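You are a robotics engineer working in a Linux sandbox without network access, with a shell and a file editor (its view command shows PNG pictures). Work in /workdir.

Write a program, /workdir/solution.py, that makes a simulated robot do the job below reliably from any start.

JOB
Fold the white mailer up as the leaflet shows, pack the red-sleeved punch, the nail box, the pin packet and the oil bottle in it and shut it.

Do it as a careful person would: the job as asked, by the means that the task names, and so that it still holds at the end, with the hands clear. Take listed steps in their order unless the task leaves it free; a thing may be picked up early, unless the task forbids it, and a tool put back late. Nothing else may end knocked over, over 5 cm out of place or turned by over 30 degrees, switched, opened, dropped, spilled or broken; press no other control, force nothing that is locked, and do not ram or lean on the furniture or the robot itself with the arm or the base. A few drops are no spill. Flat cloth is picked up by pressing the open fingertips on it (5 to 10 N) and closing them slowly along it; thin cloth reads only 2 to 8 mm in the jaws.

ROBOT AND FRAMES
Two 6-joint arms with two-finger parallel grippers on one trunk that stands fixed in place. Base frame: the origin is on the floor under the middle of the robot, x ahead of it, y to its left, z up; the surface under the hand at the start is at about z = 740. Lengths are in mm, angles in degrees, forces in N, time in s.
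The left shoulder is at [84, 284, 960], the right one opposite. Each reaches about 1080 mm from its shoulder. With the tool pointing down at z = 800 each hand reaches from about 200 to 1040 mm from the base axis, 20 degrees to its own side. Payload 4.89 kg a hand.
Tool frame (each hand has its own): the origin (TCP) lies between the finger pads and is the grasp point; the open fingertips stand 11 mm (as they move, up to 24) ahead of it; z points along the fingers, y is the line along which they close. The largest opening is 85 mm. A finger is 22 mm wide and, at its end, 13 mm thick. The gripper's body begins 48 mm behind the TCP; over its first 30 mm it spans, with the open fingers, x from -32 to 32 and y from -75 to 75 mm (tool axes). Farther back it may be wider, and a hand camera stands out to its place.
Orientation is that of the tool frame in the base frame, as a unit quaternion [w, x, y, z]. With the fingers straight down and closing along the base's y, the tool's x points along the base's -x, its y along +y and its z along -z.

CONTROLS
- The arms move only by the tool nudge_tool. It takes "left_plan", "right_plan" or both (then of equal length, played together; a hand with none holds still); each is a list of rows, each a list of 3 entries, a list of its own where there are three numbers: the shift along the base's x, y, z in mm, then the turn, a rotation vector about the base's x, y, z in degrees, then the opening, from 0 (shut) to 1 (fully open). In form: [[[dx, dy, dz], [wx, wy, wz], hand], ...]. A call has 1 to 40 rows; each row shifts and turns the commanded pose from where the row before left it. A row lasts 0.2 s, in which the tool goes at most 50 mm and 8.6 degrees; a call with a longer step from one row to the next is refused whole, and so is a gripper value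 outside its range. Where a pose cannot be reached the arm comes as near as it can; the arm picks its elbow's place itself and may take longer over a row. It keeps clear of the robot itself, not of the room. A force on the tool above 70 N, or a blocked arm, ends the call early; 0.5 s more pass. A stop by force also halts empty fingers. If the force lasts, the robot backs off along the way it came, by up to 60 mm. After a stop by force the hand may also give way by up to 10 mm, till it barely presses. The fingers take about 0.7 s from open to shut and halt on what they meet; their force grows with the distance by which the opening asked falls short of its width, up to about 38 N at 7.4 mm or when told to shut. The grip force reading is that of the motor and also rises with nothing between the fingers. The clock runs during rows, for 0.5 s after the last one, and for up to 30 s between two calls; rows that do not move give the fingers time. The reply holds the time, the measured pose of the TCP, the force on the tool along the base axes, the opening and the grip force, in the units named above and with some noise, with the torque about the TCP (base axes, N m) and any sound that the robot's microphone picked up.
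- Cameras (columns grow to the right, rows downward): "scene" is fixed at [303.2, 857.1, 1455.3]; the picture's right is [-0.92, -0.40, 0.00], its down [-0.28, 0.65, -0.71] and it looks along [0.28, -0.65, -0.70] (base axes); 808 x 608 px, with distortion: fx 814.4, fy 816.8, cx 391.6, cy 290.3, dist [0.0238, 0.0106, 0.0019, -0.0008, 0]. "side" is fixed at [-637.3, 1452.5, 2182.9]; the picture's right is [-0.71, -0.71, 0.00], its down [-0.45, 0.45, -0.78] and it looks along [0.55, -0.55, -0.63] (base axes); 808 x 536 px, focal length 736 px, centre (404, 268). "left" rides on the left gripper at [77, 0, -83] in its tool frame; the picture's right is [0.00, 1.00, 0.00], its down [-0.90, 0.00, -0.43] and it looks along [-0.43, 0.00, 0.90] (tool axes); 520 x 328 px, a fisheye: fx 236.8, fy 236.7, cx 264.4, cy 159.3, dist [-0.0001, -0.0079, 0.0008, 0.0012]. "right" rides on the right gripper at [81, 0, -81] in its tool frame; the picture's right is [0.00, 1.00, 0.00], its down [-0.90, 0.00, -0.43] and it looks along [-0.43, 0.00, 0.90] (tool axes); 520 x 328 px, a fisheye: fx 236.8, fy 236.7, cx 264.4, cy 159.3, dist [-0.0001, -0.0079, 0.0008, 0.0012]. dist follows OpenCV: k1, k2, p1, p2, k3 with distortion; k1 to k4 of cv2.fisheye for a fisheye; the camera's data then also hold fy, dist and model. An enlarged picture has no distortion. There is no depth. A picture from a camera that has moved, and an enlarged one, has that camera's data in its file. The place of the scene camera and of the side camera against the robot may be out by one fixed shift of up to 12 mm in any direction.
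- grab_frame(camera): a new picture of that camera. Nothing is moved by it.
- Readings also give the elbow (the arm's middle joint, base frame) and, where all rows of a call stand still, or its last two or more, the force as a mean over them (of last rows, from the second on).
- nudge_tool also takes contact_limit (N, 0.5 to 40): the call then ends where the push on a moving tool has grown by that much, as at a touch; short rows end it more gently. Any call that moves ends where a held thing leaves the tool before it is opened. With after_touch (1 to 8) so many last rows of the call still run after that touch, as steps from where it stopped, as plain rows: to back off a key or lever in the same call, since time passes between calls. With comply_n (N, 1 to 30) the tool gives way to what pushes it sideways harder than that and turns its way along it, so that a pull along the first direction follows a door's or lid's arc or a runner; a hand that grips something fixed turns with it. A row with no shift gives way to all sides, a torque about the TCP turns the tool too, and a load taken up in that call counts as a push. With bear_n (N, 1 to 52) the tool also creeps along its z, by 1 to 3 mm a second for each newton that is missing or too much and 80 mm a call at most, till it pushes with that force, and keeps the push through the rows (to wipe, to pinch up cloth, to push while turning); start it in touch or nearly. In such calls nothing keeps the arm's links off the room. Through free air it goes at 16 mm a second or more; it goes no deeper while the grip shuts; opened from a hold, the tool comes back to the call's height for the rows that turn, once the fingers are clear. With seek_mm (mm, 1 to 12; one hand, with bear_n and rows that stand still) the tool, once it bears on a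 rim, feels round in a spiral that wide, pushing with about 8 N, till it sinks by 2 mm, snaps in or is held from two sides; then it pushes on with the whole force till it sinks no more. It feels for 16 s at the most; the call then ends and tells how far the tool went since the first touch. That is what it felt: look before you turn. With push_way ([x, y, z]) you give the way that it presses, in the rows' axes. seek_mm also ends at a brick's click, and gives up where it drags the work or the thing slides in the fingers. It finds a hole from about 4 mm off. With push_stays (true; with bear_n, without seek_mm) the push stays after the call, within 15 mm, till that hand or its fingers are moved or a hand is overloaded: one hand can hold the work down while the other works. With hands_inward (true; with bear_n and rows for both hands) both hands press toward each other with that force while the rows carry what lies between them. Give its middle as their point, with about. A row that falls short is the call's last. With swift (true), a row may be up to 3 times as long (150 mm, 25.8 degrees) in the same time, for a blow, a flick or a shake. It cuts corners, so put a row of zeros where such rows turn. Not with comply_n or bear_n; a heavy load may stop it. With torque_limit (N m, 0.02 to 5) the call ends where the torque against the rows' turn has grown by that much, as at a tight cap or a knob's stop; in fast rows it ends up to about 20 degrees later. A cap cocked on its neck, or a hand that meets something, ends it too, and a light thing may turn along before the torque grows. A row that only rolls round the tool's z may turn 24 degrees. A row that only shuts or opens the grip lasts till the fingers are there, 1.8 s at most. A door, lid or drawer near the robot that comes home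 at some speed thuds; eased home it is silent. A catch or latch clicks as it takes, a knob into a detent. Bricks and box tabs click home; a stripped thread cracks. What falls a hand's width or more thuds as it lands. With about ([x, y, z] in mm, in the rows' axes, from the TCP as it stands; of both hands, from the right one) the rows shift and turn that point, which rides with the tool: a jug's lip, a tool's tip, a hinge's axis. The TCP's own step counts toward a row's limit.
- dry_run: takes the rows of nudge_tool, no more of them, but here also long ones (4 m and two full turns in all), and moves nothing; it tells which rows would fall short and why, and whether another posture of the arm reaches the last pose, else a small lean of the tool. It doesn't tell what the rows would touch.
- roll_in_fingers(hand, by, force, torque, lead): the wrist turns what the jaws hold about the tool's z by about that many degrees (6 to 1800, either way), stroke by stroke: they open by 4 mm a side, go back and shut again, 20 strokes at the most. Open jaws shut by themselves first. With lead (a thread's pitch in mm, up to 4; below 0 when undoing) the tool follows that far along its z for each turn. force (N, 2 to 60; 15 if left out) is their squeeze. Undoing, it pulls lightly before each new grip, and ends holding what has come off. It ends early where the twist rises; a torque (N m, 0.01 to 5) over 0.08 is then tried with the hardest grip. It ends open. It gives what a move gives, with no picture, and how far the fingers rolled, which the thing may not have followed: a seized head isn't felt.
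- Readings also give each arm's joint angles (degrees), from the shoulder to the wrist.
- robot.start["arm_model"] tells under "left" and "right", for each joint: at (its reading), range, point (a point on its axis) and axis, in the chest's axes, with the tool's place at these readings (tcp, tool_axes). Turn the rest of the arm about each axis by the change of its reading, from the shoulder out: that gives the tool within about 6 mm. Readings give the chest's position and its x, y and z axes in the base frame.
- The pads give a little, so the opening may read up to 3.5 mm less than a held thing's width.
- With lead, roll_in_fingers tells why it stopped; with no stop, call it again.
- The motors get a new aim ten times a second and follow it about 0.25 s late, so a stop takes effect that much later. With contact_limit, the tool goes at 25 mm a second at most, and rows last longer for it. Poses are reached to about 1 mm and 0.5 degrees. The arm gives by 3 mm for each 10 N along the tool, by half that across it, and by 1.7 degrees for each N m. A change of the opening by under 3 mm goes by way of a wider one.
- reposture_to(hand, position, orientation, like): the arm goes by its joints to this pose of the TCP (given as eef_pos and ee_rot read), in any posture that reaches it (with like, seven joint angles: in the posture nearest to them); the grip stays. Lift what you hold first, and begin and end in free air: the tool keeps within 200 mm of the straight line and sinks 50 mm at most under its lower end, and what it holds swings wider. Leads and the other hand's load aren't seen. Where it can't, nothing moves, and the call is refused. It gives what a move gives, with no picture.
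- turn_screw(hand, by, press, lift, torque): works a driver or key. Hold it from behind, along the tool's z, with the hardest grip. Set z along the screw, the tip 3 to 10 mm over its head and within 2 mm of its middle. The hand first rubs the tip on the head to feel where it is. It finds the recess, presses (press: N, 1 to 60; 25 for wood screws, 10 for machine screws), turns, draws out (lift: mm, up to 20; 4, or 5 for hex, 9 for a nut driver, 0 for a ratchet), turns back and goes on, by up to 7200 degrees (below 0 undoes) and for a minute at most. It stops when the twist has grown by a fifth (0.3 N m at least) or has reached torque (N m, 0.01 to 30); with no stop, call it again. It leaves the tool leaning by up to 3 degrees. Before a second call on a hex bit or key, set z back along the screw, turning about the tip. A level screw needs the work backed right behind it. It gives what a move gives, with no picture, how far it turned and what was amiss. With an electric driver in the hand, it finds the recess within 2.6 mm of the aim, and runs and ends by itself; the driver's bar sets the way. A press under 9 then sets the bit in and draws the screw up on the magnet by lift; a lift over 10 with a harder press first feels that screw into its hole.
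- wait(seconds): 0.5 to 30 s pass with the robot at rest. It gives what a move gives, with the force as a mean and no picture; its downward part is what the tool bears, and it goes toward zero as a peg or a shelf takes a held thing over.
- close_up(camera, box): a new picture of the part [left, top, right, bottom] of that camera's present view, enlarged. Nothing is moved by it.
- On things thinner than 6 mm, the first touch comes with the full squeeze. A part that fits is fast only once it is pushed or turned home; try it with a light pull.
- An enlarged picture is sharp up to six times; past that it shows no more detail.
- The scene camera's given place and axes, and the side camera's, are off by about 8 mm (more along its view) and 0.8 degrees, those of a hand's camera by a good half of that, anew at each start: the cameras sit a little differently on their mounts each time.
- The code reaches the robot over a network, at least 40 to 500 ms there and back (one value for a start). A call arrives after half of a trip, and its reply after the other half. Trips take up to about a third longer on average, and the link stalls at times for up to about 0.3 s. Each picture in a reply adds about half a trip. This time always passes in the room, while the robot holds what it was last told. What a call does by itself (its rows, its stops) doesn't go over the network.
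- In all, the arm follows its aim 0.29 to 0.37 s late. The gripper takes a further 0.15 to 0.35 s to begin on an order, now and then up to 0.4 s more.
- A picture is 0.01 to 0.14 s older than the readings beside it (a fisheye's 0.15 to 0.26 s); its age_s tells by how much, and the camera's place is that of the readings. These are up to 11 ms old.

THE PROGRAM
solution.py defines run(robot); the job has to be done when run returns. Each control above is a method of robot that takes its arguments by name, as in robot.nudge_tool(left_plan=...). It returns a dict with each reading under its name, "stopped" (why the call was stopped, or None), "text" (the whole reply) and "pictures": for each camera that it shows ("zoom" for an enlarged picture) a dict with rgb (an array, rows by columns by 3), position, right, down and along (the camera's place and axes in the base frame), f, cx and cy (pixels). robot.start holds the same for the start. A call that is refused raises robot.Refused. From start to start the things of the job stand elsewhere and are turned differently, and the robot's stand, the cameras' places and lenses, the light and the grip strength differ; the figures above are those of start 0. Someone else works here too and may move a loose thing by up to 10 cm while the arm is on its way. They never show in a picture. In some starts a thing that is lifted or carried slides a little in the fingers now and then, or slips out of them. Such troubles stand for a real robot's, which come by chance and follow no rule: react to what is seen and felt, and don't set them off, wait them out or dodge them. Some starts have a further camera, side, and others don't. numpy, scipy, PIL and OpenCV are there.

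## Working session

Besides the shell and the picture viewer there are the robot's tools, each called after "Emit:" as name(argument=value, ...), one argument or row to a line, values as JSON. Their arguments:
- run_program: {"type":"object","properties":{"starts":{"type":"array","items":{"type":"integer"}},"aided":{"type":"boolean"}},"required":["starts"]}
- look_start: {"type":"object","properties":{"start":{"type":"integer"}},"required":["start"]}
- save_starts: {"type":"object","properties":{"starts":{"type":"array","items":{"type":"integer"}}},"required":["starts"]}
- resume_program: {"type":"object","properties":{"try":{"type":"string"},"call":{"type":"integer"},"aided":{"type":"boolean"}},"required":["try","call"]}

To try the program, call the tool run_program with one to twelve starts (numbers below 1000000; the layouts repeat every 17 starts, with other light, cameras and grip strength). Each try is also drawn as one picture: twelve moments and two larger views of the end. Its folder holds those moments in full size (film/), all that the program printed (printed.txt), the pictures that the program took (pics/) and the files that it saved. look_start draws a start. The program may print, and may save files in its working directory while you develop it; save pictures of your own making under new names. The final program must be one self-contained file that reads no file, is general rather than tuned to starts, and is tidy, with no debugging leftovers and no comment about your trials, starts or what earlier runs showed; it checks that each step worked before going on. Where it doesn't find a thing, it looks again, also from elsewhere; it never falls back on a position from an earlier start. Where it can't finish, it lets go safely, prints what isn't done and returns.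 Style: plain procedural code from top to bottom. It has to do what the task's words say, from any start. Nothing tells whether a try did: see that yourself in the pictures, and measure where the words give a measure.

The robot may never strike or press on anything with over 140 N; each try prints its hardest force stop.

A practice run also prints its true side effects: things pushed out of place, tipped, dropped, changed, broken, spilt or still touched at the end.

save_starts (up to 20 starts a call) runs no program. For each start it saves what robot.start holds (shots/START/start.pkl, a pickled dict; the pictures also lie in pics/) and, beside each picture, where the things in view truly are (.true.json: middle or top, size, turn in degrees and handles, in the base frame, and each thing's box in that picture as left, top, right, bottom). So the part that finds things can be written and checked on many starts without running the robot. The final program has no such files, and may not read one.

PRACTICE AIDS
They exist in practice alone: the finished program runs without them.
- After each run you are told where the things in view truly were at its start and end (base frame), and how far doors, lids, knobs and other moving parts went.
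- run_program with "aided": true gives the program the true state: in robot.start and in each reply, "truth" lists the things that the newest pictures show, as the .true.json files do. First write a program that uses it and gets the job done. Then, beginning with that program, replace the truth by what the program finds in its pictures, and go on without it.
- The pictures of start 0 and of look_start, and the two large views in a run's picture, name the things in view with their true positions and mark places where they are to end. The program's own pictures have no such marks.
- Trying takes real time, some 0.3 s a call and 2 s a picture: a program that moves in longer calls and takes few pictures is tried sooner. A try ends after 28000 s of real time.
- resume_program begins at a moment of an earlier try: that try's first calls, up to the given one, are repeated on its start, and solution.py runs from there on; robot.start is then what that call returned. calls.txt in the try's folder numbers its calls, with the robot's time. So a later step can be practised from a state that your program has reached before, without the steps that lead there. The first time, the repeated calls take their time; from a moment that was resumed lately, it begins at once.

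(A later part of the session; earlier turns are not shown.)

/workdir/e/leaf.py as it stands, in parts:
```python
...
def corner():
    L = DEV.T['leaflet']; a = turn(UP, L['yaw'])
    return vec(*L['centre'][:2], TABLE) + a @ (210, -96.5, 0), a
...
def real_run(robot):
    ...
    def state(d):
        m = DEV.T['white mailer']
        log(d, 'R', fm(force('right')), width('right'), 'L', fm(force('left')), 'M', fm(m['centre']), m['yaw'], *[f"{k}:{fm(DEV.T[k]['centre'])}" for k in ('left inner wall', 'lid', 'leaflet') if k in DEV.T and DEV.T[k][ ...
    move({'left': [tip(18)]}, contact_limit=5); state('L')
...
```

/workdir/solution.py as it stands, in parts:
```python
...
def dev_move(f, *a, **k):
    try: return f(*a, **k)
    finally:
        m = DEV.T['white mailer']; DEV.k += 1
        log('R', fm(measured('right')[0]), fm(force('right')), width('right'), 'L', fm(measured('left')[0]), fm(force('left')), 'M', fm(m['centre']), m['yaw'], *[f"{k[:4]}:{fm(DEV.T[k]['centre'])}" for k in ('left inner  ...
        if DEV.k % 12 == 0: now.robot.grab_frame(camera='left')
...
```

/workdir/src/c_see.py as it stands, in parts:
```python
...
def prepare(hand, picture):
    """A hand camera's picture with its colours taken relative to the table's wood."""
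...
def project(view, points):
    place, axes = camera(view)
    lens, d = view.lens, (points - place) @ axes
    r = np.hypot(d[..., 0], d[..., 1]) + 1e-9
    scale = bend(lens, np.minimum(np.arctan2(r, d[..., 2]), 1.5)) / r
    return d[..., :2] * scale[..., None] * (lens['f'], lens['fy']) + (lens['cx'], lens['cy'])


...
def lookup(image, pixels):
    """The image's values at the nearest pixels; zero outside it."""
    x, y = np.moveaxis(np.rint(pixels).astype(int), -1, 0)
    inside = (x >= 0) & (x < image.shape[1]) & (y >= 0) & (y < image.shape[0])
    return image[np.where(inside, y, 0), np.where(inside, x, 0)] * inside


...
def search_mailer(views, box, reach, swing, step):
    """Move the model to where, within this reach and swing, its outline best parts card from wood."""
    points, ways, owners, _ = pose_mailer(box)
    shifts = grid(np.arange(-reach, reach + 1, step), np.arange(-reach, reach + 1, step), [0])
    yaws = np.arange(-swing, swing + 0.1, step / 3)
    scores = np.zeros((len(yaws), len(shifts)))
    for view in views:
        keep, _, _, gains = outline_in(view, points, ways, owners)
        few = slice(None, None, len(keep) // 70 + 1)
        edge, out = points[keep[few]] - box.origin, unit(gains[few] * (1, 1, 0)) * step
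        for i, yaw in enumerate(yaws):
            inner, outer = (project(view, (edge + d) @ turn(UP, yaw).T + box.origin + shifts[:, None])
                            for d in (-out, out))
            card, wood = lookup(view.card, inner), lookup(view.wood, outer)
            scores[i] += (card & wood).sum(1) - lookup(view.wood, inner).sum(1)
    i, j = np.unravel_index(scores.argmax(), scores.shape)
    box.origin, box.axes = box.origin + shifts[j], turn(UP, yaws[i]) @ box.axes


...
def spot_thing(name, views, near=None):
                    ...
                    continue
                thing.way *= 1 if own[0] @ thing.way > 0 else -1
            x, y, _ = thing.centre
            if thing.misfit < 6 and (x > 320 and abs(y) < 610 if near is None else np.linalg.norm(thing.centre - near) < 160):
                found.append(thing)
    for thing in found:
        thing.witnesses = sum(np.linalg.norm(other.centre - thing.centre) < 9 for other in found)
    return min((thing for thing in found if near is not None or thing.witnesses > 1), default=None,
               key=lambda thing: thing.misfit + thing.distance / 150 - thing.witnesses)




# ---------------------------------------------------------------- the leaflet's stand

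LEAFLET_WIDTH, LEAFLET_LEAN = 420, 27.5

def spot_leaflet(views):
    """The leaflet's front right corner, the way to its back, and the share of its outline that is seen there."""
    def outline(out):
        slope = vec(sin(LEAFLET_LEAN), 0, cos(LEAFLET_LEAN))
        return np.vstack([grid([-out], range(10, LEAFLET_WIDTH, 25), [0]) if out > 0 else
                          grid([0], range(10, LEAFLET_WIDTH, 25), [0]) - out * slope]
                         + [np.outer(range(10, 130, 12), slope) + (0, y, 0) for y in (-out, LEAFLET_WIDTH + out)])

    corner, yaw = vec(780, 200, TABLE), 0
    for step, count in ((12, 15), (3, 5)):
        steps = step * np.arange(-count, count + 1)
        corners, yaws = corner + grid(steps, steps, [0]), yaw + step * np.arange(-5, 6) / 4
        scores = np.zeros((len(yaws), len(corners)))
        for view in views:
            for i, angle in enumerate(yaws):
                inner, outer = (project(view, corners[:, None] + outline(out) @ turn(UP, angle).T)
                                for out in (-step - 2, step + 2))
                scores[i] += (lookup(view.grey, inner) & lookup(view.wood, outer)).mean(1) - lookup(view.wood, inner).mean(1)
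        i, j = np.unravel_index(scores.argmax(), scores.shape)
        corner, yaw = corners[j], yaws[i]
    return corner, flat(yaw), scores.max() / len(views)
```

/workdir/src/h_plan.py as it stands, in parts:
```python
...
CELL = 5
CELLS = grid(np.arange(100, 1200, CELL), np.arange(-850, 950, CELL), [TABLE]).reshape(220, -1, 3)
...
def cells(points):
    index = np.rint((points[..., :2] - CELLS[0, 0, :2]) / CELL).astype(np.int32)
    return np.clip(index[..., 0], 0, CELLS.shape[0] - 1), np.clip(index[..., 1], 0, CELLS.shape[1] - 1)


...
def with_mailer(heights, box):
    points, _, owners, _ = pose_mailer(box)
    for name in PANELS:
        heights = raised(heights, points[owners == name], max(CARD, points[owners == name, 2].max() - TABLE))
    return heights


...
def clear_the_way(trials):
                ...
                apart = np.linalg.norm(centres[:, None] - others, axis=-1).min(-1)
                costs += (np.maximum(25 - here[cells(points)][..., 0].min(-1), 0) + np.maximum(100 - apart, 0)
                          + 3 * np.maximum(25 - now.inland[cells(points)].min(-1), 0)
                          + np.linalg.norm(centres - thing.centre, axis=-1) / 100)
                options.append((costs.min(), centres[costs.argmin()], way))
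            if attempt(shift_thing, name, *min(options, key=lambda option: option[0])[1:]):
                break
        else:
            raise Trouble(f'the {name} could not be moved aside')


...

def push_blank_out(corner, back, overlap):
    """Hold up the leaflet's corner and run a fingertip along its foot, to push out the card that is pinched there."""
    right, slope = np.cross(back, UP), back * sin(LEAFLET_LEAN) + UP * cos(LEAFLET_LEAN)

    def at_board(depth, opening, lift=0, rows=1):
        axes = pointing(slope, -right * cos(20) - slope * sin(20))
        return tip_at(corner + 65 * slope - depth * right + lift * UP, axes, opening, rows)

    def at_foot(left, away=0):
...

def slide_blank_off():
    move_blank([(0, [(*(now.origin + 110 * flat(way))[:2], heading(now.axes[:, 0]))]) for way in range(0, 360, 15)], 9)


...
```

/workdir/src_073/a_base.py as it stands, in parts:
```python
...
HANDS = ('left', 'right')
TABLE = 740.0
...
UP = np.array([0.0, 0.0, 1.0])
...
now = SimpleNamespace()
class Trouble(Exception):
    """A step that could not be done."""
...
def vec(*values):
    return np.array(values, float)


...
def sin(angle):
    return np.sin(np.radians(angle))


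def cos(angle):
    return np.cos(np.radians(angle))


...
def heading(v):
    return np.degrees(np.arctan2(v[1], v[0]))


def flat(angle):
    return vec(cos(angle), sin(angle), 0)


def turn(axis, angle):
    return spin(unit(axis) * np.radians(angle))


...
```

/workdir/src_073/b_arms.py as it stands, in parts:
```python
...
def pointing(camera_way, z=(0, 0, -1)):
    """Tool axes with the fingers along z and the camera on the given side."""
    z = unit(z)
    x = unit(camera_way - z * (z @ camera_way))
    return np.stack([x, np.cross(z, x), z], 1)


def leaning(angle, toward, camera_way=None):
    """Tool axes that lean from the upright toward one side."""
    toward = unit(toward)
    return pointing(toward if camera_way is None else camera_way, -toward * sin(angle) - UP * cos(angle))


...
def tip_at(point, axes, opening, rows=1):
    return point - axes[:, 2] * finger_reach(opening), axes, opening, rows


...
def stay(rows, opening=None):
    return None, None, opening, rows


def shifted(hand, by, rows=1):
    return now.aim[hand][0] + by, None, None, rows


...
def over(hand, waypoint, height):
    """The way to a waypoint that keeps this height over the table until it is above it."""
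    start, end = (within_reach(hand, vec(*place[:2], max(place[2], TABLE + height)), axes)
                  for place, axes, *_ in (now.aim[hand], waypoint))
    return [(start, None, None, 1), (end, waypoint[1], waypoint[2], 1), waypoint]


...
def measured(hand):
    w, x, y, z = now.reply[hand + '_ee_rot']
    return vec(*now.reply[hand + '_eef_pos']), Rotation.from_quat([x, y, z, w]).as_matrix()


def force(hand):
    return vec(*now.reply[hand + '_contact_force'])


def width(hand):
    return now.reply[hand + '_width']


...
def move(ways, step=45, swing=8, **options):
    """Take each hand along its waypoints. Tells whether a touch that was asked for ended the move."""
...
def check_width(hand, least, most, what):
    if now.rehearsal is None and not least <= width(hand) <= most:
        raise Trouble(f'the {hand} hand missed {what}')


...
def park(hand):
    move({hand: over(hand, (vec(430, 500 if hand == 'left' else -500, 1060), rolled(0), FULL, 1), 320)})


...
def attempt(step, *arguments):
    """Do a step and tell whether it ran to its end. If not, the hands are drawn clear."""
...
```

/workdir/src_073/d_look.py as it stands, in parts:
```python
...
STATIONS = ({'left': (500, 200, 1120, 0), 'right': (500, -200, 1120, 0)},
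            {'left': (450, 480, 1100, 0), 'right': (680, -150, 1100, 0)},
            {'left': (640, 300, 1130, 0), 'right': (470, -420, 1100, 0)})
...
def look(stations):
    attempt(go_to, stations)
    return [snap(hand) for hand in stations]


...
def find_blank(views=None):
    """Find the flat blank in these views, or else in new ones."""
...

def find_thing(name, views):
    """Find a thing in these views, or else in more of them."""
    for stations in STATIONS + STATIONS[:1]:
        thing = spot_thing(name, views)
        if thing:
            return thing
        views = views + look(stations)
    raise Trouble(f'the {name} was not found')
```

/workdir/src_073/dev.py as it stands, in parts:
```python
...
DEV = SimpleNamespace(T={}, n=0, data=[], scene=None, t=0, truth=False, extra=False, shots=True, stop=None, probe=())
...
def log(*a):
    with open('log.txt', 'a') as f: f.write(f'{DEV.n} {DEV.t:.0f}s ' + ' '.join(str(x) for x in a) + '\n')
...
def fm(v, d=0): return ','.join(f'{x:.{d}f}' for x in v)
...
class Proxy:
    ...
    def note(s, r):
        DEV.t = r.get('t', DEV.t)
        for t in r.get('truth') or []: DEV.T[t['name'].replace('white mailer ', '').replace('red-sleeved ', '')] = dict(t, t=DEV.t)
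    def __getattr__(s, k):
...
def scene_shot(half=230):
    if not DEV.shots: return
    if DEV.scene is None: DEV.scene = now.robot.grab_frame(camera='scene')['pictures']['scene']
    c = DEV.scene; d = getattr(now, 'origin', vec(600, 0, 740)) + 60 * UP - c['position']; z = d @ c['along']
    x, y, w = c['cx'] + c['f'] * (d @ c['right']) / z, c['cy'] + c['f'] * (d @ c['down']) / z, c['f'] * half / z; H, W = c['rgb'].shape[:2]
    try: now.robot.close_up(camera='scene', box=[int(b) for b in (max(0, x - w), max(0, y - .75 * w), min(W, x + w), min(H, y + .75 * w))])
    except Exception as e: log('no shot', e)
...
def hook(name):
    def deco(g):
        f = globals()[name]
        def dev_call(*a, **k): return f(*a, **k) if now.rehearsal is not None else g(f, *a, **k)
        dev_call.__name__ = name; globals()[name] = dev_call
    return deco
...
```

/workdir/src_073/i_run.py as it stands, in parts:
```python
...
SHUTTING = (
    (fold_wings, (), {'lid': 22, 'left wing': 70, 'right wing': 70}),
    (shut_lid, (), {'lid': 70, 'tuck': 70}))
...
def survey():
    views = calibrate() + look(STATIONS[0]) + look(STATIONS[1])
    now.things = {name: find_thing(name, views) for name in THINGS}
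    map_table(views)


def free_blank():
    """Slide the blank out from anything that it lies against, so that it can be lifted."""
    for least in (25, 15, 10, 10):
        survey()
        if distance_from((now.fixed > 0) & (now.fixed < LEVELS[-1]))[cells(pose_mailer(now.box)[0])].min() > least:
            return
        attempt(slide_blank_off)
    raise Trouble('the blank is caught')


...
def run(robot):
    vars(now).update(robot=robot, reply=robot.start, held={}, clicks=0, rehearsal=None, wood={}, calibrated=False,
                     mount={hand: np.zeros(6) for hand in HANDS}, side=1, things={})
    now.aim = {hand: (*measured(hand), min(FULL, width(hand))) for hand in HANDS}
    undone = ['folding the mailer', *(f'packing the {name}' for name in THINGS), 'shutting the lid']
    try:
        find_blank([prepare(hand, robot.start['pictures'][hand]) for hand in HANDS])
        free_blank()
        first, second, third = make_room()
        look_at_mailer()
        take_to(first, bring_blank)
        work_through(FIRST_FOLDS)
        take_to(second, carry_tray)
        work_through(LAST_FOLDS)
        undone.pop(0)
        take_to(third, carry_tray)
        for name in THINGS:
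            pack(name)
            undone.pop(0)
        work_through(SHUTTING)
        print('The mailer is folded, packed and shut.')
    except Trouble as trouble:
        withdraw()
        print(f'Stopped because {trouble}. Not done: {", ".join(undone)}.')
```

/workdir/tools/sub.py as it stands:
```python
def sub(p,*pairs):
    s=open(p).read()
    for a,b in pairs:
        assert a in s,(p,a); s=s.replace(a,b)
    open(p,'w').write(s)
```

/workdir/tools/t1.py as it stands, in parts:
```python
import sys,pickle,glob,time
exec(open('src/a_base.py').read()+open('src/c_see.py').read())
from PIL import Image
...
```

View /workdir/v/s.png

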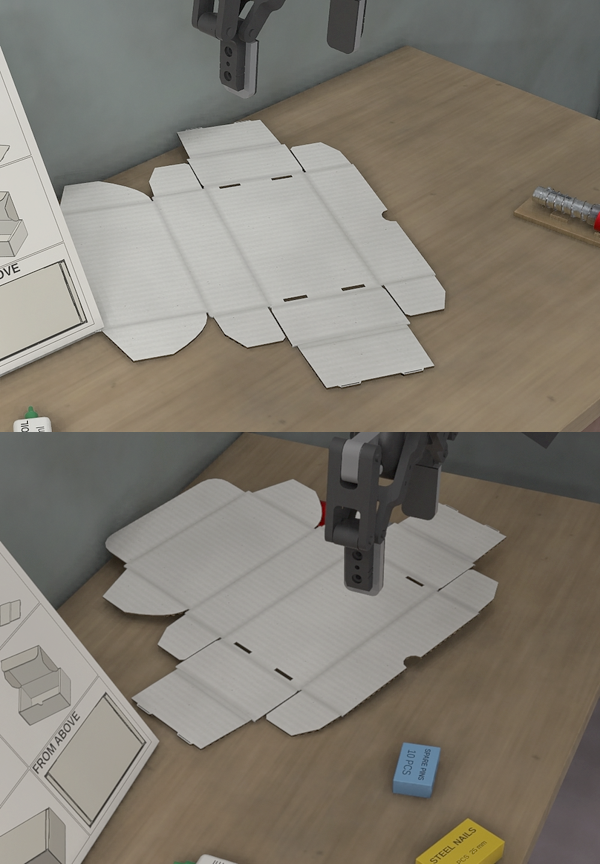

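```bash
cd /workdir && python3 - <<'EOF'
import sys,re; sys.path.insert(0,'tools')
from sub import sub
s=open('src/h_plan.py').read()
a=s.index('def push_blank_out'); b=s.index('def slide_blank_off')
s=s[:a]+s[b:]
s=s.rstrip('\n')+'''


# ---------------------------------------------------------------- a blank that is pinched in the leaflet's foot

def at_leaflet(leaflet, depth, opening=0, lift=0, rows=1):
    """The fingers astride the right edge of the leaflet's board. At a depth of 75 that edge meets the palm."""
    slope = leaflet.back * sin(LEAFLET_LEAN) + UP * cos(LEAFLET_LEAN)
    axes = pointing(slope, leaflet.left * cos(20) - slope * sin(20))
    return tip_at(leaflet.corner + 65 * slope + depth * leaflet.left + lift * UP, axes, opening, rows)


def grip_leaflet(leaflet, depth):
    move({'right': over('right', at_leaflet(leaflet, -50, 64), 200)})
    move({'right': [at_leaflet(leaflet, 30, 64, rows=3), at_leaflet(leaflet, depth, 40, rows=3), stay(4, 0), stay(2)]})
    check_width('right', 1.5, 6, 'the leaflet')


def release_leaflet(leaflet, depth):
    move({'right': [at_leaflet(leaflet, depth, rows=6), at_leaflet(leaflet, depth, 30, rows=4),
                    at_leaflet(leaflet, -50, 30, rows=5), at_leaflet(leaflet, -70, 30, 150)]})


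def pinched_length(leaflet):
    """How far from the corner the blank lies in the line of the leaflet's foot."""
    steps = np.arange(0, 300, CELL)
    blank = with_mailer(np.zeros(CELLS.shape[:2], np.float32), now.box) > 0
    return (steps * blank[cells(leaflet.corner + np.outer(steps, leaflet.left))]).max()


def strip_blank(leaflet):
    """Hold the leaflet's corner up, set a fingertip against the card's edge and ease the leaflet off the card."""
    def at_foot(along, away=0):
        axes = leaning(24, 0.25 * leaflet.left - leaflet.back, -leaflet.back)
        return tip_at(leaflet.corner + along * leaflet.left + 14 * UP + axes @ (11, 13, -away), axes, 0)

    left, length, depth = leaflet.left, pinched_length(leaflet), 78
    park('left')
    grip_leaflet(leaflet, depth)
    try:
        move({'right': [at_leaflet(leaflet, depth, 0, 25, 6)], 'left': over('left', at_foot(length + 50, 45), 170)})
        for along in length + vec(50, 80, 110):
            move({'left': [at_foot(along, 45)]})
            if not move({'left': [at_foot(along)]}, contact_limit=4):
                break
        for _ in range(120):
            push = force('left') @ left
            to_go = (measured('left')[0] - at_foot(0)[0] - measured('right')[0] + at_leaflet(leaflet, 75)[0]) @ left
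            if to_go < (0 if push < 3 else -25):
                break
            step, share = np.clip((30 - push) / 4, -2, 6), 1 if push < 4 else 0.2
            depth += (1 - share) * step
            move({'left': [shifted('left', -share * step * left, 2)],
                  'right': [at_leaflet(leaflet, depth, 0, 25, 2), stay(1 if push < 12 else 10)]})
        depth += 10
        move({'right': [at_leaflet(leaflet, depth, 0, 25, 3)]})
    finally:
        move({'left': [shifted('left', 15 * left - 20 * leaflet.back, 3), at_foot(depth, 140)]})
        release_leaflet(leaflet, depth)


def unpinch_blank(views, least):
    """Find the blank, and strip it out if more than this length of it is pinched."""
    for _ in range(4):
        leaflet = find_leaflet(find_blank(views))
        if not leaflet or pinched_length(leaflet) < least:
            return
        now.leaflet_home, views = now.leaflet_home or leaflet, None
        attempt(strip_blank, leaflet)
    raise Trouble('the blank is pinched in the leaflet')


def slide_leaflet(leaflet, goal):
    grip_leaflet(leaflet, 40)
    move({'right': [at_leaflet(leaflet, 40, 0, 4, 2), at_leaflet(goal, 40, 0, 4, 12)]})
    release_leaflet(goal, 40)


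def put_leaflet_back():
    for _ in range(4):
        leaflet = find_leaflet(look(STATIONS[0]))
        if leaflet and np.linalg.norm(leaflet.corner - now.leaflet_home.corner) < 20:
            return
        if leaflet:
            attempt(slide_leaflet, leaflet, now.leaflet_home)
    raise Trouble('the leaflet could not be put back')


'''
open('src/h_plan.py','w').write(s)
sub('src/c_see.py',
('''    raise Trouble''','''    raise Trouble''') if 0 else
('''"""The leaflet's front right corner, the way to its back, and the share of its outline that is seen there."""''','''"""The leaflet's front right corner, the ways to its back and its left, and the share of its outline that is seen."""'''),
("    return corner, flat(yaw), scores.max() / len(views)","    return SimpleNamespace(corner=corner, back=flat(yaw), left=flat(yaw + 90), share=scores.max())\n\n\n"),
("def spot_leaflet(views):","def spot_leaflet(view):"),
('''        for view in views:
            for i, angle in enumerate(yaws):
                inner, outer = (project(view, corners[:, None] + outline(out) @ turn(UP, angle).T)
                                for out in (-step - 2, step + 2))
                scores[i] += (lookup(view.grey, inner) & lookup(view.wood, outer)).mean(1) - lookup(view.wood, inner).mean(1)
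''','''        for i, angle in enumerate(yaws):
            inner, outer = (project(view, corners[:, None] + outline(out) @ turn(UP, angle).T) for out in (-step - 2, step + 2))
            scores[i] = (lookup(view.grey, inner) & lookup(view.wood, outer)).mean(1) - lookup(view.wood, inner).mean(1)
'''),
("thing.witnesses)\n\n\n\n\n","thing.witnesses)\n\n\n"))
sub('src/d_look.py',
("def find_thing(",'''def find_leaflet(views):
    """Find the leaflet in the first of these views, or else in new ones. None if it is not seen."""
    for stations in (None, *STATIONS[:2]):
        leaflet = spot_leaflet((look(stations) if stations else views)[0])
        if leaflet.share > 0.45:
            return leaflet
    return None


def find_thing('''))
sub('src/i_run.py',
('''def free_blank():
    """Slide the blank out from anything that it lies against, so that it can be lifted."""
    for least in (25, 15, 10, 10):
        survey()
''','''def free_blank(views):
    """Slide the blank out from anything that it lies against, so that it can be lifted."""
    for least in (25, 15, 10, 10):
        unpinch_blank(views, least)
        survey()
'''),
("        attempt(slide_blank_off)\n","        attempt(slide_blank_off)\n        views = None\n"),
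("side=1, things={})","side=1, things={}, leaflet_home=None)"),
('''        find_blank([prepare(hand, robot.start['pictures'][hand]) for hand in HANDS])
        free_blank()
''','''        free_blank([prepare(hand, robot.start['pictures'][hand]) for hand in HANDS])
'''),
('''        work_through(SHUTTING)
''','''        work_through(SHUTTING)
        if now.leaflet_home:
            undone = ['putting the leaflet back']
            put_leaflet_back()
'''))
EOF
cat > e/leaf2.py <<'EOF'

DEV.k = 0
@hook('move')
def dev_move(f, *a, **k):
    try: return f(*a, **k)
    finally:
        m = DEV.T['white mailer']; DEV.k += 1
        if getattr(DEV, 'loud', 0): log('R', fm(measured('right')[0]), fm(force('right')), width('right'), 'L', fm(measured('left')[0]), fm(force('left')), 'M', fm(m['centre']), m['yaw'], *[f"{k[:4]}:{fm(DEV.T[k]['centre'])}" for k in ('left inner wall', 'lid', 'leaflet') if k in DEV.T and DEV.T[k]['t'] == DEV.t])
@hook('strip_blank')
def dev_strip(f, l):
    DEV.loud = 1
    try: f(l)
    finally: DEV.loud = 0; scene_shot(300)
@hook('find_leaflet')
def dev_leaf(f, views):
    l = f(views); L = DEV.T.get('leaflet', dict(centre=[0, 0], yaw=0)); c = vec(*L['centre'][:2], TABLE) + turn(UP, L['yaw']) @ (210, -96.5, 0)
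    log('leaflet', l and f'{fm(l.corner[:2])} {heading(l.back):.1f} s{l.share:.2f} pinched {pinched_length(l)}', 'true', fm(c[:2]), L['yaw'] + 90); return l
def work_through(steps):
    scene_shot(300)
    if now.leaflet_home: put_leaflet_back()
    scene_shot(300); raise Trouble('enough')
EOF
./mk2 src/dev.py e/leaf2.py
```

```text
1820 solution.py
```

Emit:
run_program(
  starts=[10,15,27,32],
  aided=true,
)

```text
start 10: the program ran to its end; ended at 351 s after 133 calls; force stops 0; side effects: none; picture: runs/083_start10/film.png
truly, at the start (base frame, mm): white mailer middle [650.0, -16.0, 743.0], turned -44.0 degrees; red-sleeved punch middle [500.0, -309.0, 762.0], turned 8.0 degrees; white mailer inside top [653.0, -13.0, 745.0], turned -44.0 degrees; nail box middle [463.0, 291.0, 751.0], turned 98.0 degrees; pin packet middle [528.0, 397.0, 749.0], turned -179.0 degrees; oil bottle middle [644.0, 333.0, 749.0], turned -32.0 degrees; white mailer right front ear middle [682.0, -171.0, 745.0], turned to -0.0 degrees (shut 90.0, open 0.0); white mailer right wall top middle [774.0, -137.0, 744.0], turned to -0.5 degrees (shut 90.0, open 0.0); white mailer right inner wall middle [798.0, -160.0, 743.0], turned to -0.1 degrees (shut 90.0, open 0.0); white mailer right outer wall middle [750.0, -113.0, 744.0], turned to -1.5 degrees (shut 90.0, open 0.0); white mailer front wall middle [588.0, -80.0, 743.0], turned to 0.1 degrees (shut 90.0, open 0.0); punch rest middle [500.0, -308.0, 745.0], turned 8.0 degrees; white mailer right back ear middle [805.0, -44.0, 745.0], turned to -0.3 degrees (shut 90.0, open 0.0); leaflet middle [844.0, 379.0, 873.0], turned -91.0 degrees; white mailer left lid wing middle [689.0, 195.0, 742.0],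 turned to -0.0 degrees (shut 90.0, open 0.0); white mailer back wall middle [713.0, 48.0, 743.0], turned to 0.2 degrees (shut 90.0, open 0.0)
truly, at the end (base frame, mm): white mailer middle [519.0, 29.0, 742.0], turned -90.0 degrees; red-sleeved punch middle [500.0, -309.0, 762.0], turned 8.0 degrees; white mailer inside top [523.0, 29.0, 743.0], turned -90.0 degrees; nail box middle [414.0, 373.0, 751.0], turned -119.0 degrees; pin packet middle [566.0, 435.0, 749.0], turned 120.0 degrees; oil bottle middle [644.0, 333.0, 749.0], turned -32.0 degrees; white mailer right inner wall middle [519.0, -178.0, 744.0], turned to 1.1 degrees (shut 90.0, open 0.0); white mailer left wall top middle [519.0, 201.0, 742.0], turned to 0.7 degrees (shut 90.0, open 0.0); white mailer left inner wall middle [519.0, 235.0, 743.0], turned to 0.8 degrees (shut 90.0, open 0.0); white mailer left outer wall middle [519.0, 168.0, 742.0], turned to -0.2 degrees (shut 90.0, open 0.0); white mailer right wall top middle [519.0, -144.0, 742.0], turned to 1.2 degrees (shut 90.0, open 0.0); white mailer left front ear middle [431.0, 160.0, 743.0], turned to 1.0 degrees (shut 90.0, open 0.0); white mailer right outer wall middle [519.0, -110.0, 742.0], turned to 0.6 degrees (shut 90.0, open 0.0); punch rest middle [500.0, -308.0, 745.0], turned 8.0 degrees; white mailer left back ear middle [607.0, 160.0, 743.0], turned to 0.6 degrees (shut 90.0, open 0.0); white mailer right front ear middle [431.0, -103.0, 742.0], turned to 1.3 degrees (shut 90.0, open 0.0)
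truly, parts that move: white mailer right front ear turns from 90 (shut) to 0 (open) degrees: -0 at the start, -0 to -0 on the way, -0 at the end; white mailer right wall top turns from 90 (shut) to 0 (open) degrees: -0.5 at the start, -0.5 to -0.5 on the way, -0.5 at the end; white mailer right inner wall turns from 90 (shut) to 0 (open) degrees: -0.1 at the start, -0.1 to -0.1 on the way, -0.1 at the end; white mailer right outer wall turns from 90 (shut) to 0 (open) degrees: -1.5 at the start, -1.5 to -1.5 on the way, -1.5 at the end; white mailer front wall turns from 90 (shut) to 0 (open) degrees: 0.1 at the start, 0.1 to 0.1 on the way, 0.1 at the end; white mailer right back ear turns from 90 (shut) to 0 (open) degrees: -0.3 at the start, -0.3 to -0.3 on the way, -0.3 at the end; white mailer left lid wing turns from 90 (shut) to 0 (open) degrees: -0 at the start, -0 to -0 on the way, -0 at the end; white mailer back wall turns from 90 (shut) to 0 (open) degrees: 0.2 at the start, 0.2 to 0.2 on the way, 0.2 at the end
Stopped because enough. Not done: folding the mailer, packing the punch, packing the nail box, packing the pin packet, packing the oil bottle, shutting the lid.

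start 15: the program ran to its end; ended at 408 s after 155 calls; force stops 0; side effects: none; picture: runs/083_start15/film.png
truly, at the start (base frame, mm): white mailer middle [673.0, -43.0, 743.0], turned -116.0 degrees; red-sleeved punch middle [755.0, -332.0, 762.0], turned 172.0 degrees; white mailer inside top [676.0, -45.0, 745.0], turned -116.0 degrees; nail box middle [452.0, 122.0, 751.0], turned -111.0 degrees; pin packet middle [527.0, 29.0, 749.0], turned 101.0 degrees; oil bottle middle [641.0, 225.0, 749.0], turned 2.0 degrees; leaflet middle [861.0, 334.0, 873.0], turned -89.0 degrees; white mailer right inner wall middle [581.0, -228.0, 743.0], turned to -0.0 degrees (shut 90.0, open 0.0); white mailer left inner wall middle [764.0, 142.0, 744.0], turned to 0.9 degrees (shut 90.0, open 0.0); white mailer right wall top middle [596.0, -198.0, 743.0], turned to -0.1 degrees (shut 90.0, open 0.0); white mailer left wall top middle [750.0, 112.0, 743.0], turned to -0.0 degrees (shut 90.0, open 0.0); white mailer left front ear middle [652.0, 114.0, 742.0], turned to 0.3 degrees (shut 90.0, open 0.0); white mailer right outer wall middle [611.0, -168.0, 743.0], turned to -0.0 degrees (shut 90.0, open 0.0); white mailer left outer wall middle [734.0, 82.0, 743.0], turned to -0.0 degrees (shut 90.0, open 0.0); white mailer right back ear middle [693.0, -200.0, 745.0], turned to -0.0 degrees (shut 90.0, open 0.0); white mailer right front ear middle [536.0, -121.0, 742.0], turned to 0.1 degrees (shut 90.0, open 0.0)
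truly, at the end (base frame, mm): white mailer middle [682.0, 90.0, 743.0], turned -104.0 degrees; red-sleeved punch middle [755.0, -332.0, 762.0], turned 172.0 degrees; white mailer inside top [686.0, 89.0, 745.0], turned -104.0 degrees; nail box middle [452.0, 122.0, 751.0], turned -111.0 degrees; pin packet middle [446.0, 45.0, 749.0], turned 69.0 degrees; oil bottle middle [571.0, 237.0, 749.0], turned 26.0 degrees; white mailer back wall middle [769.0, 68.0, 749.0], turned to 6.7 degrees (shut 90.0, open 0.0); white mailer left back ear middle [799.0, 196.0, 749.0], turned to 0.4 degrees (shut 90.0, open 0.0); white mailer left outer wall middle [716.0, 225.0, 744.0], turned to 0.9 degrees (shut 90.0, open 0.0); white mailer left lid wing middle [882.0, 163.0, 766.0], turned to -0.1 degrees (shut 90.0, open 0.0); white mailer lid middle [852.0, 47.0, 766.0], turned to 4.8 degrees (shut 90.0, open 0.0); white mailer left wall top middle [724.0, 258.0, 744.0], turned to -0.5 degrees (shut 90.0, open 0.0); white mailer front wall middle [595.0, 112.0, 742.0], turned to 1.3 degrees (shut 90.0, open 0.0); white mailer left front ear middle [628.0, 239.0, 742.0], turned to 0.5 degrees (shut 90.0, open 0.0); white mailer left inner wall middle [732.0, 290.0, 744.0], turned to -0.6 degrees (shut 90.0, open 0.0); white mailer tuck flap middle [932.0, 27.0, 785.0], turned to 1.1 degrees (shut 90.0, open 0.0)
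truly, parts that move: white mailer right inner wall turns from 90 (shut) to 0 (open) degrees: -0 at the start, -0 to -0 on the way, -0 at the end; white mailer left inner wall turns from 90 (shut) to 0 (open) degrees: 0.9 at the start, 0.9 to 0.9 on the way, 0.9 at the end; white mailer right wall top turns from 90 (shut) to 0 (open) degrees: -0.1 at the start, -0.1 to -0.1 on the way, -0.1 at the end; white mailer left wall top turns from 90 (shut) to 0 (open) degrees: -0 at the start, -0 to -0 on the way, -0 at the end; white mailer left front ear turns from 90 (shut) to 0 (open) degrees: 0.3 at the start, 0.3 to 0.3 on the way, 0.3 at the end; white mailer right outer wall turns from 90 (shut) to 0 (open) degrees: -0 at the start, -0 to -0 on the way, -0 at the end; white mailer left outer wall turns from 90 (shut) to 0 (open) degrees: -0 at the start, -0 to -0 on the way, -0 at the end; white mailer right back ear turns from 90 (shut) to 0 (open) degrees: -0 at the start, -0 to -0 on the way, -0 at the end
strip_blank: a pose was out of reach
slide_blank_off: the left hand lost its hold
strip_blank: stopped in row 5 (right hand): the arm was blocked (forearm on something outside); the commanded pose is now the measured one
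strip_blank: stopped in row 5 (right hand): the arm was blocked (forearm on something outside); the commanded pose is now the measured one
strip_blank: stopped in row 3 (right hand): the arm was blocked (forearm on something outside); the commanded pose is now the measured one
strip_blank: stopped in row 4 (right hand): the arm was blocked (forearm on something outside); the commanded pose is now the measured one
Stopped because the blank is pinched in the leaflet. Not done: folding the mailer, packing the punch, packing the nail box, packing the pin packet, packing the oil bottle, shutting the lid.

start 27: the program ran to its end; ended at 436 s after 173 calls; force stops 0; side effects: none; picture: runs/083_start27/film.png
truly, at the start (base frame, mm): white mailer middle [650.0, -16.0, 743.0], turned -44.0 degrees; red-sleeved punch middle [500.0, -309.0, 762.0], turned 8.0 degrees; white mailer inside top [653.0, -13.0, 745.0], turned -44.0 degrees; nail box middle [463.0, 291.0, 751.0], turned 98.0 degrees; pin packet middle [528.0, 397.0, 749.0], turned -179.0 degrees; oil bottle middle [644.0, 333.0, 749.0], turned -32.0 degrees; leaflet middle [844.0, 379.0, 873.0], turned -91.0 degrees; white mailer front wall middle [588.0, -80.0, 743.0], turned to 0.1 degrees (shut 90.0, open 0.0); white mailer right front ear middle [682.0, -171.0, 745.0], turned to -0.0 degrees (shut 90.0, open 0.0); white mailer left lid wing middle [689.0, 195.0, 742.0], turned to -0.0 degrees (shut 90.0, open 0.0); white mailer left front ear middle [495.0, 12.0, 742.0], turned to 0.9 degrees (shut 90.0, open 0.0); punch rest middle [500.0, -308.0, 745.0], turned 8.0 degrees; white mailer right outer wall middle [749.0, -113.0, 744.0], turned to -1.5 degrees (shut 90.0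, open 0.0); white mailer left back ear middle [618.0, 139.0, 742.0], turned to 0.7 degrees (shut 90.0, open 0.0); white mailer left outer wall middle [550.0, 81.0, 742.0], turned to 0.8 degrees (shut 90.0, open 0.0); white mailer right wall top middle [774.0, -137.0, 744.0], turned to -0.5 degrees (shut 90.0, open 0.0)
truly, at the end (base frame, mm): white mailer middle [524.0, 64.0, 745.0], turned -90.0 degrees; red-sleeved punch middle [500.0, -309.0, 762.0], turned 8.0 degrees; white mailer inside top [528.0, 64.0, 746.0], turned -90.0 degrees; nail box middle [416.0, 434.0, 751.0], turned -120.0 degrees; pin packet middle [534.0, 435.0, 749.0], turned 120.0 degrees; oil bottle middle [615.0, 342.0, 749.0], turned -54.0 degrees; white mailer back wall middle [614.0, 64.0, 746.0], turned to 1.1 degrees (shut 90.0, open 0.0); white mailer lid middle [702.0, 65.0, 746.0], turned to -1.2 degrees (shut 90.0, open 0.0); white mailer left back ear middle [611.0, 196.0, 750.0], turned to -0.1 degrees (shut 90.0, open 0.0); white mailer left lid wing middle [701.0, 184.0, 746.0], turned to -10.5 degrees (shut 90.0, open 0.0); white mailer left outer wall middle [523.0, 203.0, 749.0], turned to -0.4 degrees (shut 90.0, open 0.0); white mailer right back ear middle [613.0, -67.0, 742.0], turned to 1.6 degrees (shut 90.0, open 0.0); white mailer left wall top middle [523.0, 237.0, 750.0], turned to 0.7 degrees (shut 90.0, open 0.0); white mailer right lid wing middle [704.0, -54.0, 743.0], turned to 2.2 degrees (shut 90.0, open 0.0); white mailer tuck flap middle [786.0, 66.0, 747.0], turned to 1.2 degrees (shut 90.0, open 0.0); white mailer front wall middle [435.0, 63.0, 745.0], turned to 0.9 degrees (shut 90.0, open 0.0)
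truly, parts that move: white mailer front wall turns from 90 (shut) to 0 (open) degrees: 0.1 at the start, 0.1 to 0.1 on the way, 0.1 at the end; white mailer right front ear turns from 90 (shut) to 0 (open) degrees: -0 at the start, -0 to -0 on the way, -0 at the end; white mailer left lid wing turns from 90 (shut) to 0 (open) degrees: -0 at the start, -0 to -0 on the way, -0 at the end; white mailer left front ear turns from 90 (shut) to 0 (open) degrees: 0.9 at the start, 0.9 to 0.9 on the way, 0.9 at the end; white mailer right outer wall turns from 90 (shut) to 0 (open) degrees: -1.5 at the start, -1.5 to -1.5 on the way, -1.5 at the end; white mailer left back ear turns from 90 (shut) to 0 (open) degrees: 0.7 at the start, 0.7 to 0.7 on the way, 0.7 at the end; white mailer left outer wall turns from 90 (shut) to 0 (open) degrees: 0.8 at the start, 0.8 to 0.8 on the way, 0.8 at the end; white mailer right wall top turns from 90 (shut) to 0 (open) degrees: -0.5 at the start, -0.5 to -0.5 on the way, -0.5 at the end
strip_blank: a pose was out of reach
slide_leaflet: stopped in row 25 (right hand): the arm was blocked (forearm on something outside); the commanded pose is now the measured one
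slide_leaflet: stopped in row 23 (right hand): the arm was blocked (forearm on something outside); the commanded pose is now the measured one
slide_leaflet: stopped in row 23 (right hand): the arm was blocked (forearm on something outside); the commanded pose is now the measured one
slide_leaflet: stopped in row 23 (right hand): the arm was blocked (forearm on something outside); the commanded pose is now the measured one
Stopped because the leaflet could not be put back. Not done: folding the mailer, packing the punch, packing the nail box, packing the pin packet, packing the oil bottle, shutting the lid.

start 32: the program ran to its end; ended at 264 s after 99 calls; force stops 0; side effects: none; picture: runs/083_start32/film.png
truly, at the start (base frame, mm): white mailer middle [673.0, -43.0, 743.0], turned -116.0 degrees; red-sleeved punch middle [755.0, -332.0, 762.0], turned 172.0 degrees; white mailer inside top [676.0, -45.0, 745.0], turned -116.0 degrees; nail box middle [452.0, 122.0, 751.0], turned -111.0 degrees; pin packet middle [527.0, 29.0, 749.0], turned 101.0 degrees; oil bottle middle [641.0, 225.0, 749.0], turned 1.0 degrees; leaflet middle [861.0, 334.0, 873.0], turned -89.0 degrees; white mailer right inner wall middle [581.0, -228.0, 743.0], turned to -0.0 degrees (shut 90.0, open 0.0); white mailer right wall top middle [596.0, -198.0, 743.0], turned to -0.1 degrees (shut 90.0, open 0.0); white mailer right front ear middle [535.0, -122.0, 742.0], turned to 0.1 degrees (shut 90.0, open 0.0); white mailer right outer wall middle [611.0, -168.0, 743.0], turned to -0.0 degrees (shut 90.0, open 0.0); white mailer left inner wall middle [764.0, 141.0, 744.0], turned to 0.8 degrees (shut 90.0, open 0.0); white mailer right back ear middle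 [693.0, -200.0, 745.0], turned to -0.0 degrees (shut 90.0, open 0.0); white mailer left front ear middle [652.0, 113.0, 742.0], turned to 0.3 degrees (shut 90.0, open 0.0); white mailer left wall top middle [750.0, 112.0, 743.0], turned to -0.0 degrees (shut 90.0, open 0.0); white mailer front wall middle [593.0, -4.0, 742.0], turned to 1.5 degrees (shut 90.0, open 0.0)
truly, at the end (base frame, mm): white mailer middle [725.0, -56.0, 741.0], turned -89.0 degrees; red-sleeved punch middle [755.0, -332.0, 762.0], turned 172.0 degrees; white mailer inside top [729.0, -56.0, 743.0], turned -89.0 degrees; nail box middle [452.0, 122.0, 751.0], turned -111.0 degrees; pin packet middle [527.0, 29.0, 749.0], turned 101.0 degrees; oil bottle middle [632.0, 224.0, 749.0], turned 9.0 degrees; white mailer right front ear middle [639.0, -189.0, 742.0], turned to 0.5 degrees (shut 90.0, open 0.0); white mailer left front ear middle [636.0, 74.0, 743.0], turned to 1.0 degrees (shut 90.0, open 0.0); white mailer front wall middle [636.0, -57.0, 742.0], turned to 1.2 degrees (shut 90.0, open 0.0); white mailer left inner wall middle [723.0, 150.0, 742.0], turned to 0.7 degrees (shut 90.0, open 0.0); white mailer right outer wall middle [727.0, -195.0, 742.0], turned to 0.1 degrees (shut 90.0, open 0.0); white mailer right wall top middle [728.0, -229.0, 742.0], turned to 0.8 degrees (shut 90.0, open 0.0); white mailer right inner wall middle [728.0, -262.0, 743.0], turned to 0.9 degrees (shut 90.0, open 0.0); white mailer left wall top middle [723.0, 117.0, 742.0], turned to 0.2 degrees (shut 90.0, open 0.0)
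truly, parts that move: white mailer right inner wall turns from 90 (shut) to 0 (open) degrees: -0 at the start, -0 to -0 on the way, -0 at the end; white mailer right wall top turns from 90 (shut) to 0 (open) degrees: -0.1 at the start, -0.1 to -0.1 on the way, -0.1 at the end; white mailer right front ear turns from 90 (shut) to 0 (open) degrees: 0.1 at the start, 0.1 to 0.1 on the way, 0.1 at the end; white mailer right outer wall turns from 90 (shut) to 0 (open) degrees: -0 at the start, -0 to -0 on the way, -0 at the end; white mailer left inner wall turns from 90 (shut) to 0 (open) degrees: 0.8 at the start, 0.8 to 0.8 on the way, 0.8 at the end; white mailer right back ear turns from 90 (shut) to 0 (open) degrees: -0 at the start, -0 to -0 on the way, -0 at the end; white mailer left front ear turns from 90 (shut) to 0 (open) degrees: 0.3 at the start, 0.3 to 0.3 on the way, 0.3 at the end; white mailer left wall top turns from 90 (shut) to 0 (open) degrees: -0 at the start, -0 to -0 on the way, -0 at the end
strip_blank: a pose was out of reach
Stopped because the oil bottle was not found. Not done: folding the mailer, packing the punch, packing the nail box, packing the pin packet, packing the oil bottle, shutting the lid.
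```

```bash
cd /workdir && for s in 10 27 15 32; do echo == $s; grep -v ' R ' runs/083_start$s/log.txt | cut -c1-190 | head -32; done
```

```text
== 10
0 0s find at 648,-18 -44.3 err 0.5,-2.8,7.5 -0.3  [0.99 2.5]
0 0s leaflet 741,179 -2.3 s0.51 pinched 35 true 744,171 -1.0
20 53s    * strip_blank:1520  the right forearm leant on something, up to 9 N
21 56s    * strip_blank:1520  the right forearm leant on something, up to 10 N
22 60s    * strip_blank:1520  the right forearm leant on something, up to 10 N
23 63s    * strip_blank:1520  the right forearm leant on something, up to 10 N
24 66s    * strip_blank:1520  the right forearm leant on something, up to 12 N
25 70s    * strip_blank:1520  the right forearm leant on something, up to 14 N
26 73s    * strip_blank:1520  the right forearm leant on something, up to 11 N
27 76s    * strip_blank:1520  the right forearm leant on something, up to 9 N
28 80s    * strip_blank:1520  the right forearm leant on something, up to 11 N
29 83s    * strip_blank:1520  the right forearm leant on something, up to 10 N
30 86s    * strip_blank:1520  the right forearm leant on something, up to 9 N
31 90s    * strip_blank:1520  the right forearm leant on something, up to 8 N
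32 93s    * strip_blank:1520  the right forearm leant on something, up to 8 N
33 96s    * strip_blank:1520  the right forearm leant on something, up to 8 N
34 100s    * strip_blank:1520  the right forearm leant on something, up to 8 N
35 103s    * strip_blank:1520  the right forearm leant on something, up to 7 N
36 106s    * strip_blank:1520  the right forearm leant on something, up to 6 N
37 110s    * strip_blank:1520  the right forearm leant on something, up to 4 N
44 132s    * release_leaflet:1487  the right forearm leant on something, up to 6 N
49 138s find at 702,-48 -30.3 err -2.6,-4.0,8.5 -0.3  [1.00 2.8]
49 138s leaflet 747,242 3.7 s0.84 pinched 0 true 743,245 3.0
58 160s calibrate at 705,-46 -30.1 err -0.7,0.0,0.5 -0.1  [1.00 0.4]
64 169s things punch 469,-312 m2.7 h32 err -3.9,1.2 -1 | nail box 464,291 m1.5 h22 err -0.4,-0.5 2 | pin packet 527,396 m2.7 h18 err 1.2,1.4 -179 | oil bottle 633,338 m4.0 h18 err -1.7,-1.7 
74 203s find at 623,-122 -30.3 err -2.1,0.2,0.6 -0.3  [1.00 0.7]
74 203s leaflet 738,239 3.0 s1.00 pinched 0 true 743,245 3.0
83 223s calibrate at 625,-123 -30.1 err 0.1,0.1,0.5 -0.1  [1.00 0.4]
89 232s things punch 470,-313 m1.5 h32 err -3.7,0.5 0 | nail box 463,290 m1.8 h22 err -0.7,-0.1 2 | pin packet 527,396 m2.7 h18 err 0.7,1.4 -179 | oil bottle 634,339 m5.4 h18 err -1.2,-0.3 -
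89 232s place 520,30
89 232s place 510,130
89 232s place 590,30
== 27
0 0s find at 646,-13 -44.5 err -5.3,-0.6,3.0 -0.5  [0.99 2.6]
3 8s leaflet 741,188 -1.5 s0.68 pinched 35 true 744,171 -1.0
25 63s    * strip_blank:1520  the right forearm leant on something, up to 6 N
26 66s    * strip_blank:1520  the right forearm leant on something, up to 8 N
27 70s    * strip_blank:1520  the right forearm leant on something, up to 10 N
28 73s    * strip_blank:1520  the right forearm leant on something, up to 10 N
29 76s    * strip_blank:1520  the right forearm leant on something, up to 11 N
30 79s    * strip_blank:1520  the right forearm leant on something, up to 9 N
31 82s    * strip_blank:1520  the right forearm leant on something, up to 9 N
32 86s    * strip_blank:1520  the right forearm leant on something, up to 11 N
33 89s    * strip_blank:1520  the right forearm leant on something, up to 9 N
34 92s    * strip_blank:1520  the right forearm leant on something, up to 9 N
35 95s    * strip_blank:1520  the right forearm leant on something, up to 8 N
36 98s    * strip_blank:1520  the right forearm leant on something, up to 8 N
37 102s    * strip_blank:1520  the right forearm leant on something, up to 7 N
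38 105s    * strip_blank:1520  the right forearm leant on something, up to 6 N
39 108s    * strip_blank:1520  the right forearm leant on something, up to 5 N
40 111s    * strip_blank:1520  the right forearm leant on something, up to 5 N
45 123s    * release_leaflet:1487  right hand out of reach, approached as far as the arm can: row 4 (row 4: joint 3 at its end (1 is at the shoulder); short by 5.0 mm and 0.0 degrees) the ri
47 123s PRINT strip_blank: a pose was out of reach
49 127s    * withdraw:302  the right forearm leant on something, up to 23 N
50 132s    * withdraw:302  the right forearm leant on something, up to 17 N
53 138s find at 700,-34 -31.6 err -5.7,-1.2,8.0 0.4 lw=0/-10 [0.96 2.8]
53 138s leaflet 624,272 -14.3 s0.70 pinched 0 true 699,261 -5.0
62 158s calibrate at 705,-37 -31.6 err 0.3,-0.5,0.4 0.4 lw=0/-10 [0.99 0.4]
68 166s   spot oil bottle NONE
71 170s   spot oil bottle NONE
74 174s   spot oil bottle NONE
77 178s things punch 471,-311 m2.7 h32 err -1.5,2.2 -1 | nail box 464,290 m2.1 h22 err -1.1,-1.2 2 | pin packet 527,398 m3.1 h18 err 0.5,-1.5 -179 | oil bottle 608,349 m2.4 h18 err 0.8,-1.5 
87 211s find at 645,-129 -31.7 err -2.3,0.5,1.0 0.3 lw=0/-10 [0.98 0.7]
87 211s leaflet 621,269 -15.0 s0.76 pinched 0 true 625,275 -15.0
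96 230s calibrate at 646,-131 -31.7 err -0.7,-0.0,0.4 0.3 lw=0/-10 [0.98 0.4]
== 15
0 0s find at 676,-46 -116.2 err 1.5,4.1,-1.2 -0.2  [0.98 2.4]
0 0s leaflet 771,116 0.8 s0.84 pinched 60 true 768,122 1.0
86 250s    * release_leaflet:1487  right hand out of reach, approached as far as the arm can: row 1 (row 1: joint 3 at its end (1 is at the shoulder); short by 5.0 mm and 0.0 degrees)
88 250s PRINT strip_blank: a pose was out of reach
94 264s find at 577,-13 -111.4 err 2.1,4.3,5.5 0.6 ba=0/13 li=0/6 [0.84 2.7]
94 264s leaflet 645,206 -12.8 s0.68 pinched 10 true 719,225 -4.0
103 283s calibrate at 574,-9 -111.5 err 0.0,-0.0,0.2 0.5  [0.99 0.4]
109 290s things punch 784,-333 m2.1 h32 err -2.2,-2.6 0 | nail box 453,121 m2.3 h22 err 0.6,1.4 -179 | pin packet 446,45 m3.4 h18 err 0.2,0.1 0 | oil bottle 573,224 m2.4 h18 err -1.1,-0.7 -1
115 310s    * move_blank:1453 row 13 (left hand): the held thing left the tool; the commanded pose 
115 310s PRINT slide_blank_off: the left hand lost its hold
120 318s find at 625,-41 -107.8 err 0.1,-1.5,0.7 0.2 ba=0/11 [0.90 0.7]
120 318s leaflet 669,182 -9.7 s0.84 pinched 15 true 645,214 -14.0
123 332s    * grip_leaflet:1482 row 5 (right hand): the arm was blocked (forearm on something outside the right forearm leant on something, up to 38 N
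124 332s PRINT strip_blank: stopped in row 5 (right hand): the arm was blocked (forearm on something outside); the commanded pose is now the measured one
126 336s    * withdraw:302  the right forearm leant on something, up to 10 N
129 342s find at 644,-3 -106.3 err 0.8,-0.2,-1.9 -0.3  [0.88 0.7]
129 342s leaflet 687,209 -7.5 s0.84 pinched 20 true 691,226 -9.0
132 356s    * grip_leaflet:1482 row 5 (right hand): the arm was blocked (forearm on something outside the right forearm leant on something, up to 39 N
133 356s PRINT strip_blank: stopped in row 5 (right hand): the arm was blocked (forearm on something outside); the commanded pose is now the measured one
135 359s    * withdraw:302  the right forearm leant on something, up to 9 N
138 365s find at 657,32 -105.3 err 0.2,-0.3,-2.0 0.7  [0.87 0.7]
138 365s leaflet 693,245 -8.2 s0.76 pinched 20 true 701,262 -9.0
140 377s    * grip_leaflet:1481  the right forearm leant on something, up to 17 N
141 378s    * grip_leaflet:1482 row 3 (right hand): the arm was blocked (forearm on something outside the right forearm leant on something, up to 39 N
142 378s PRINT strip_blank: stopped in row 3 (right hand): the arm was blocked (forearm on something outside); the commanded pose is now the measured one
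144 381s    * withdraw:302  the right forearm leant on something, up to 10 N
147 387s find at 661,41 -104.9 err -0.1,-1.6,-2.3 0.1 ba=0/7 [0.86 0.7]
147 387s leaflet 699,251 -7.5 s0.73 pinched 25 true 701,262 -9.0
149 400s    * grip_leaflet:1481  the right forearm leant on something, up to 6 N
150 401s    * grip_leaflet:1482 row 4 (right hand): the arm was blocked (forearm on something outside the right forearm leant on something, up to 44 N
151 401s PRINT strip_blank: stopped in row 4 (right hand): the arm was blocked (forearm on something outside); the commanded pose is now the measured one
153 405s    * withdraw:302  the right forearm leant on something, up to 13 N
== 32
0 0s find at 669,-44 -116.4 err 2.5,-3.2,2.9 -0.4  [0.99 2.5]
0 0s leaflet 765,122 0.8 s0.86 pinched 55 true 768,122 1.0
61 194s    * strip_blank:1523  right hand out of reach, approached as far as the arm can: row 3 (row 3: joint 3 at its end (1 is at the shoulder); short by 4.0 mm and 0.0 degrees)
63 198s    * release_leaflet:1487  right hand out of reach, approached as far as the arm can: row 4 (row 4: joint 3 at its end (1 is at the shoulder); short by 6.0 mm and 0.0 degrees)
65 198s PRINT strip_blank: a pose was out of reach
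71 212s find at 720,-56 -89.1 err 0.3,-4.9,4.4 -0.1 ba=0/23 [0.88 2.8]
71 212s leaflet 645,239 -11.2 s0.65 pinched 0 true 727,229 -1.0
80 235s calibrate at 725,-56 -89.3 err -0.2,-0.3,3.3 -0.3 li=8/1 [0.88 0.4] [0.99 0.4]
86 244s   spot oil bottle NONE
89 249s   spot oil bottle NONE
92 254s   spot oil bottle NONE
95 259s   spot oil bottle NONE
99 263s PRINT Stopped because the oil bottle was not found. Not done: folding the mailer, packing the punch, packing the nail box, packing the pin packet, packing the oil bottle, shutting th
```

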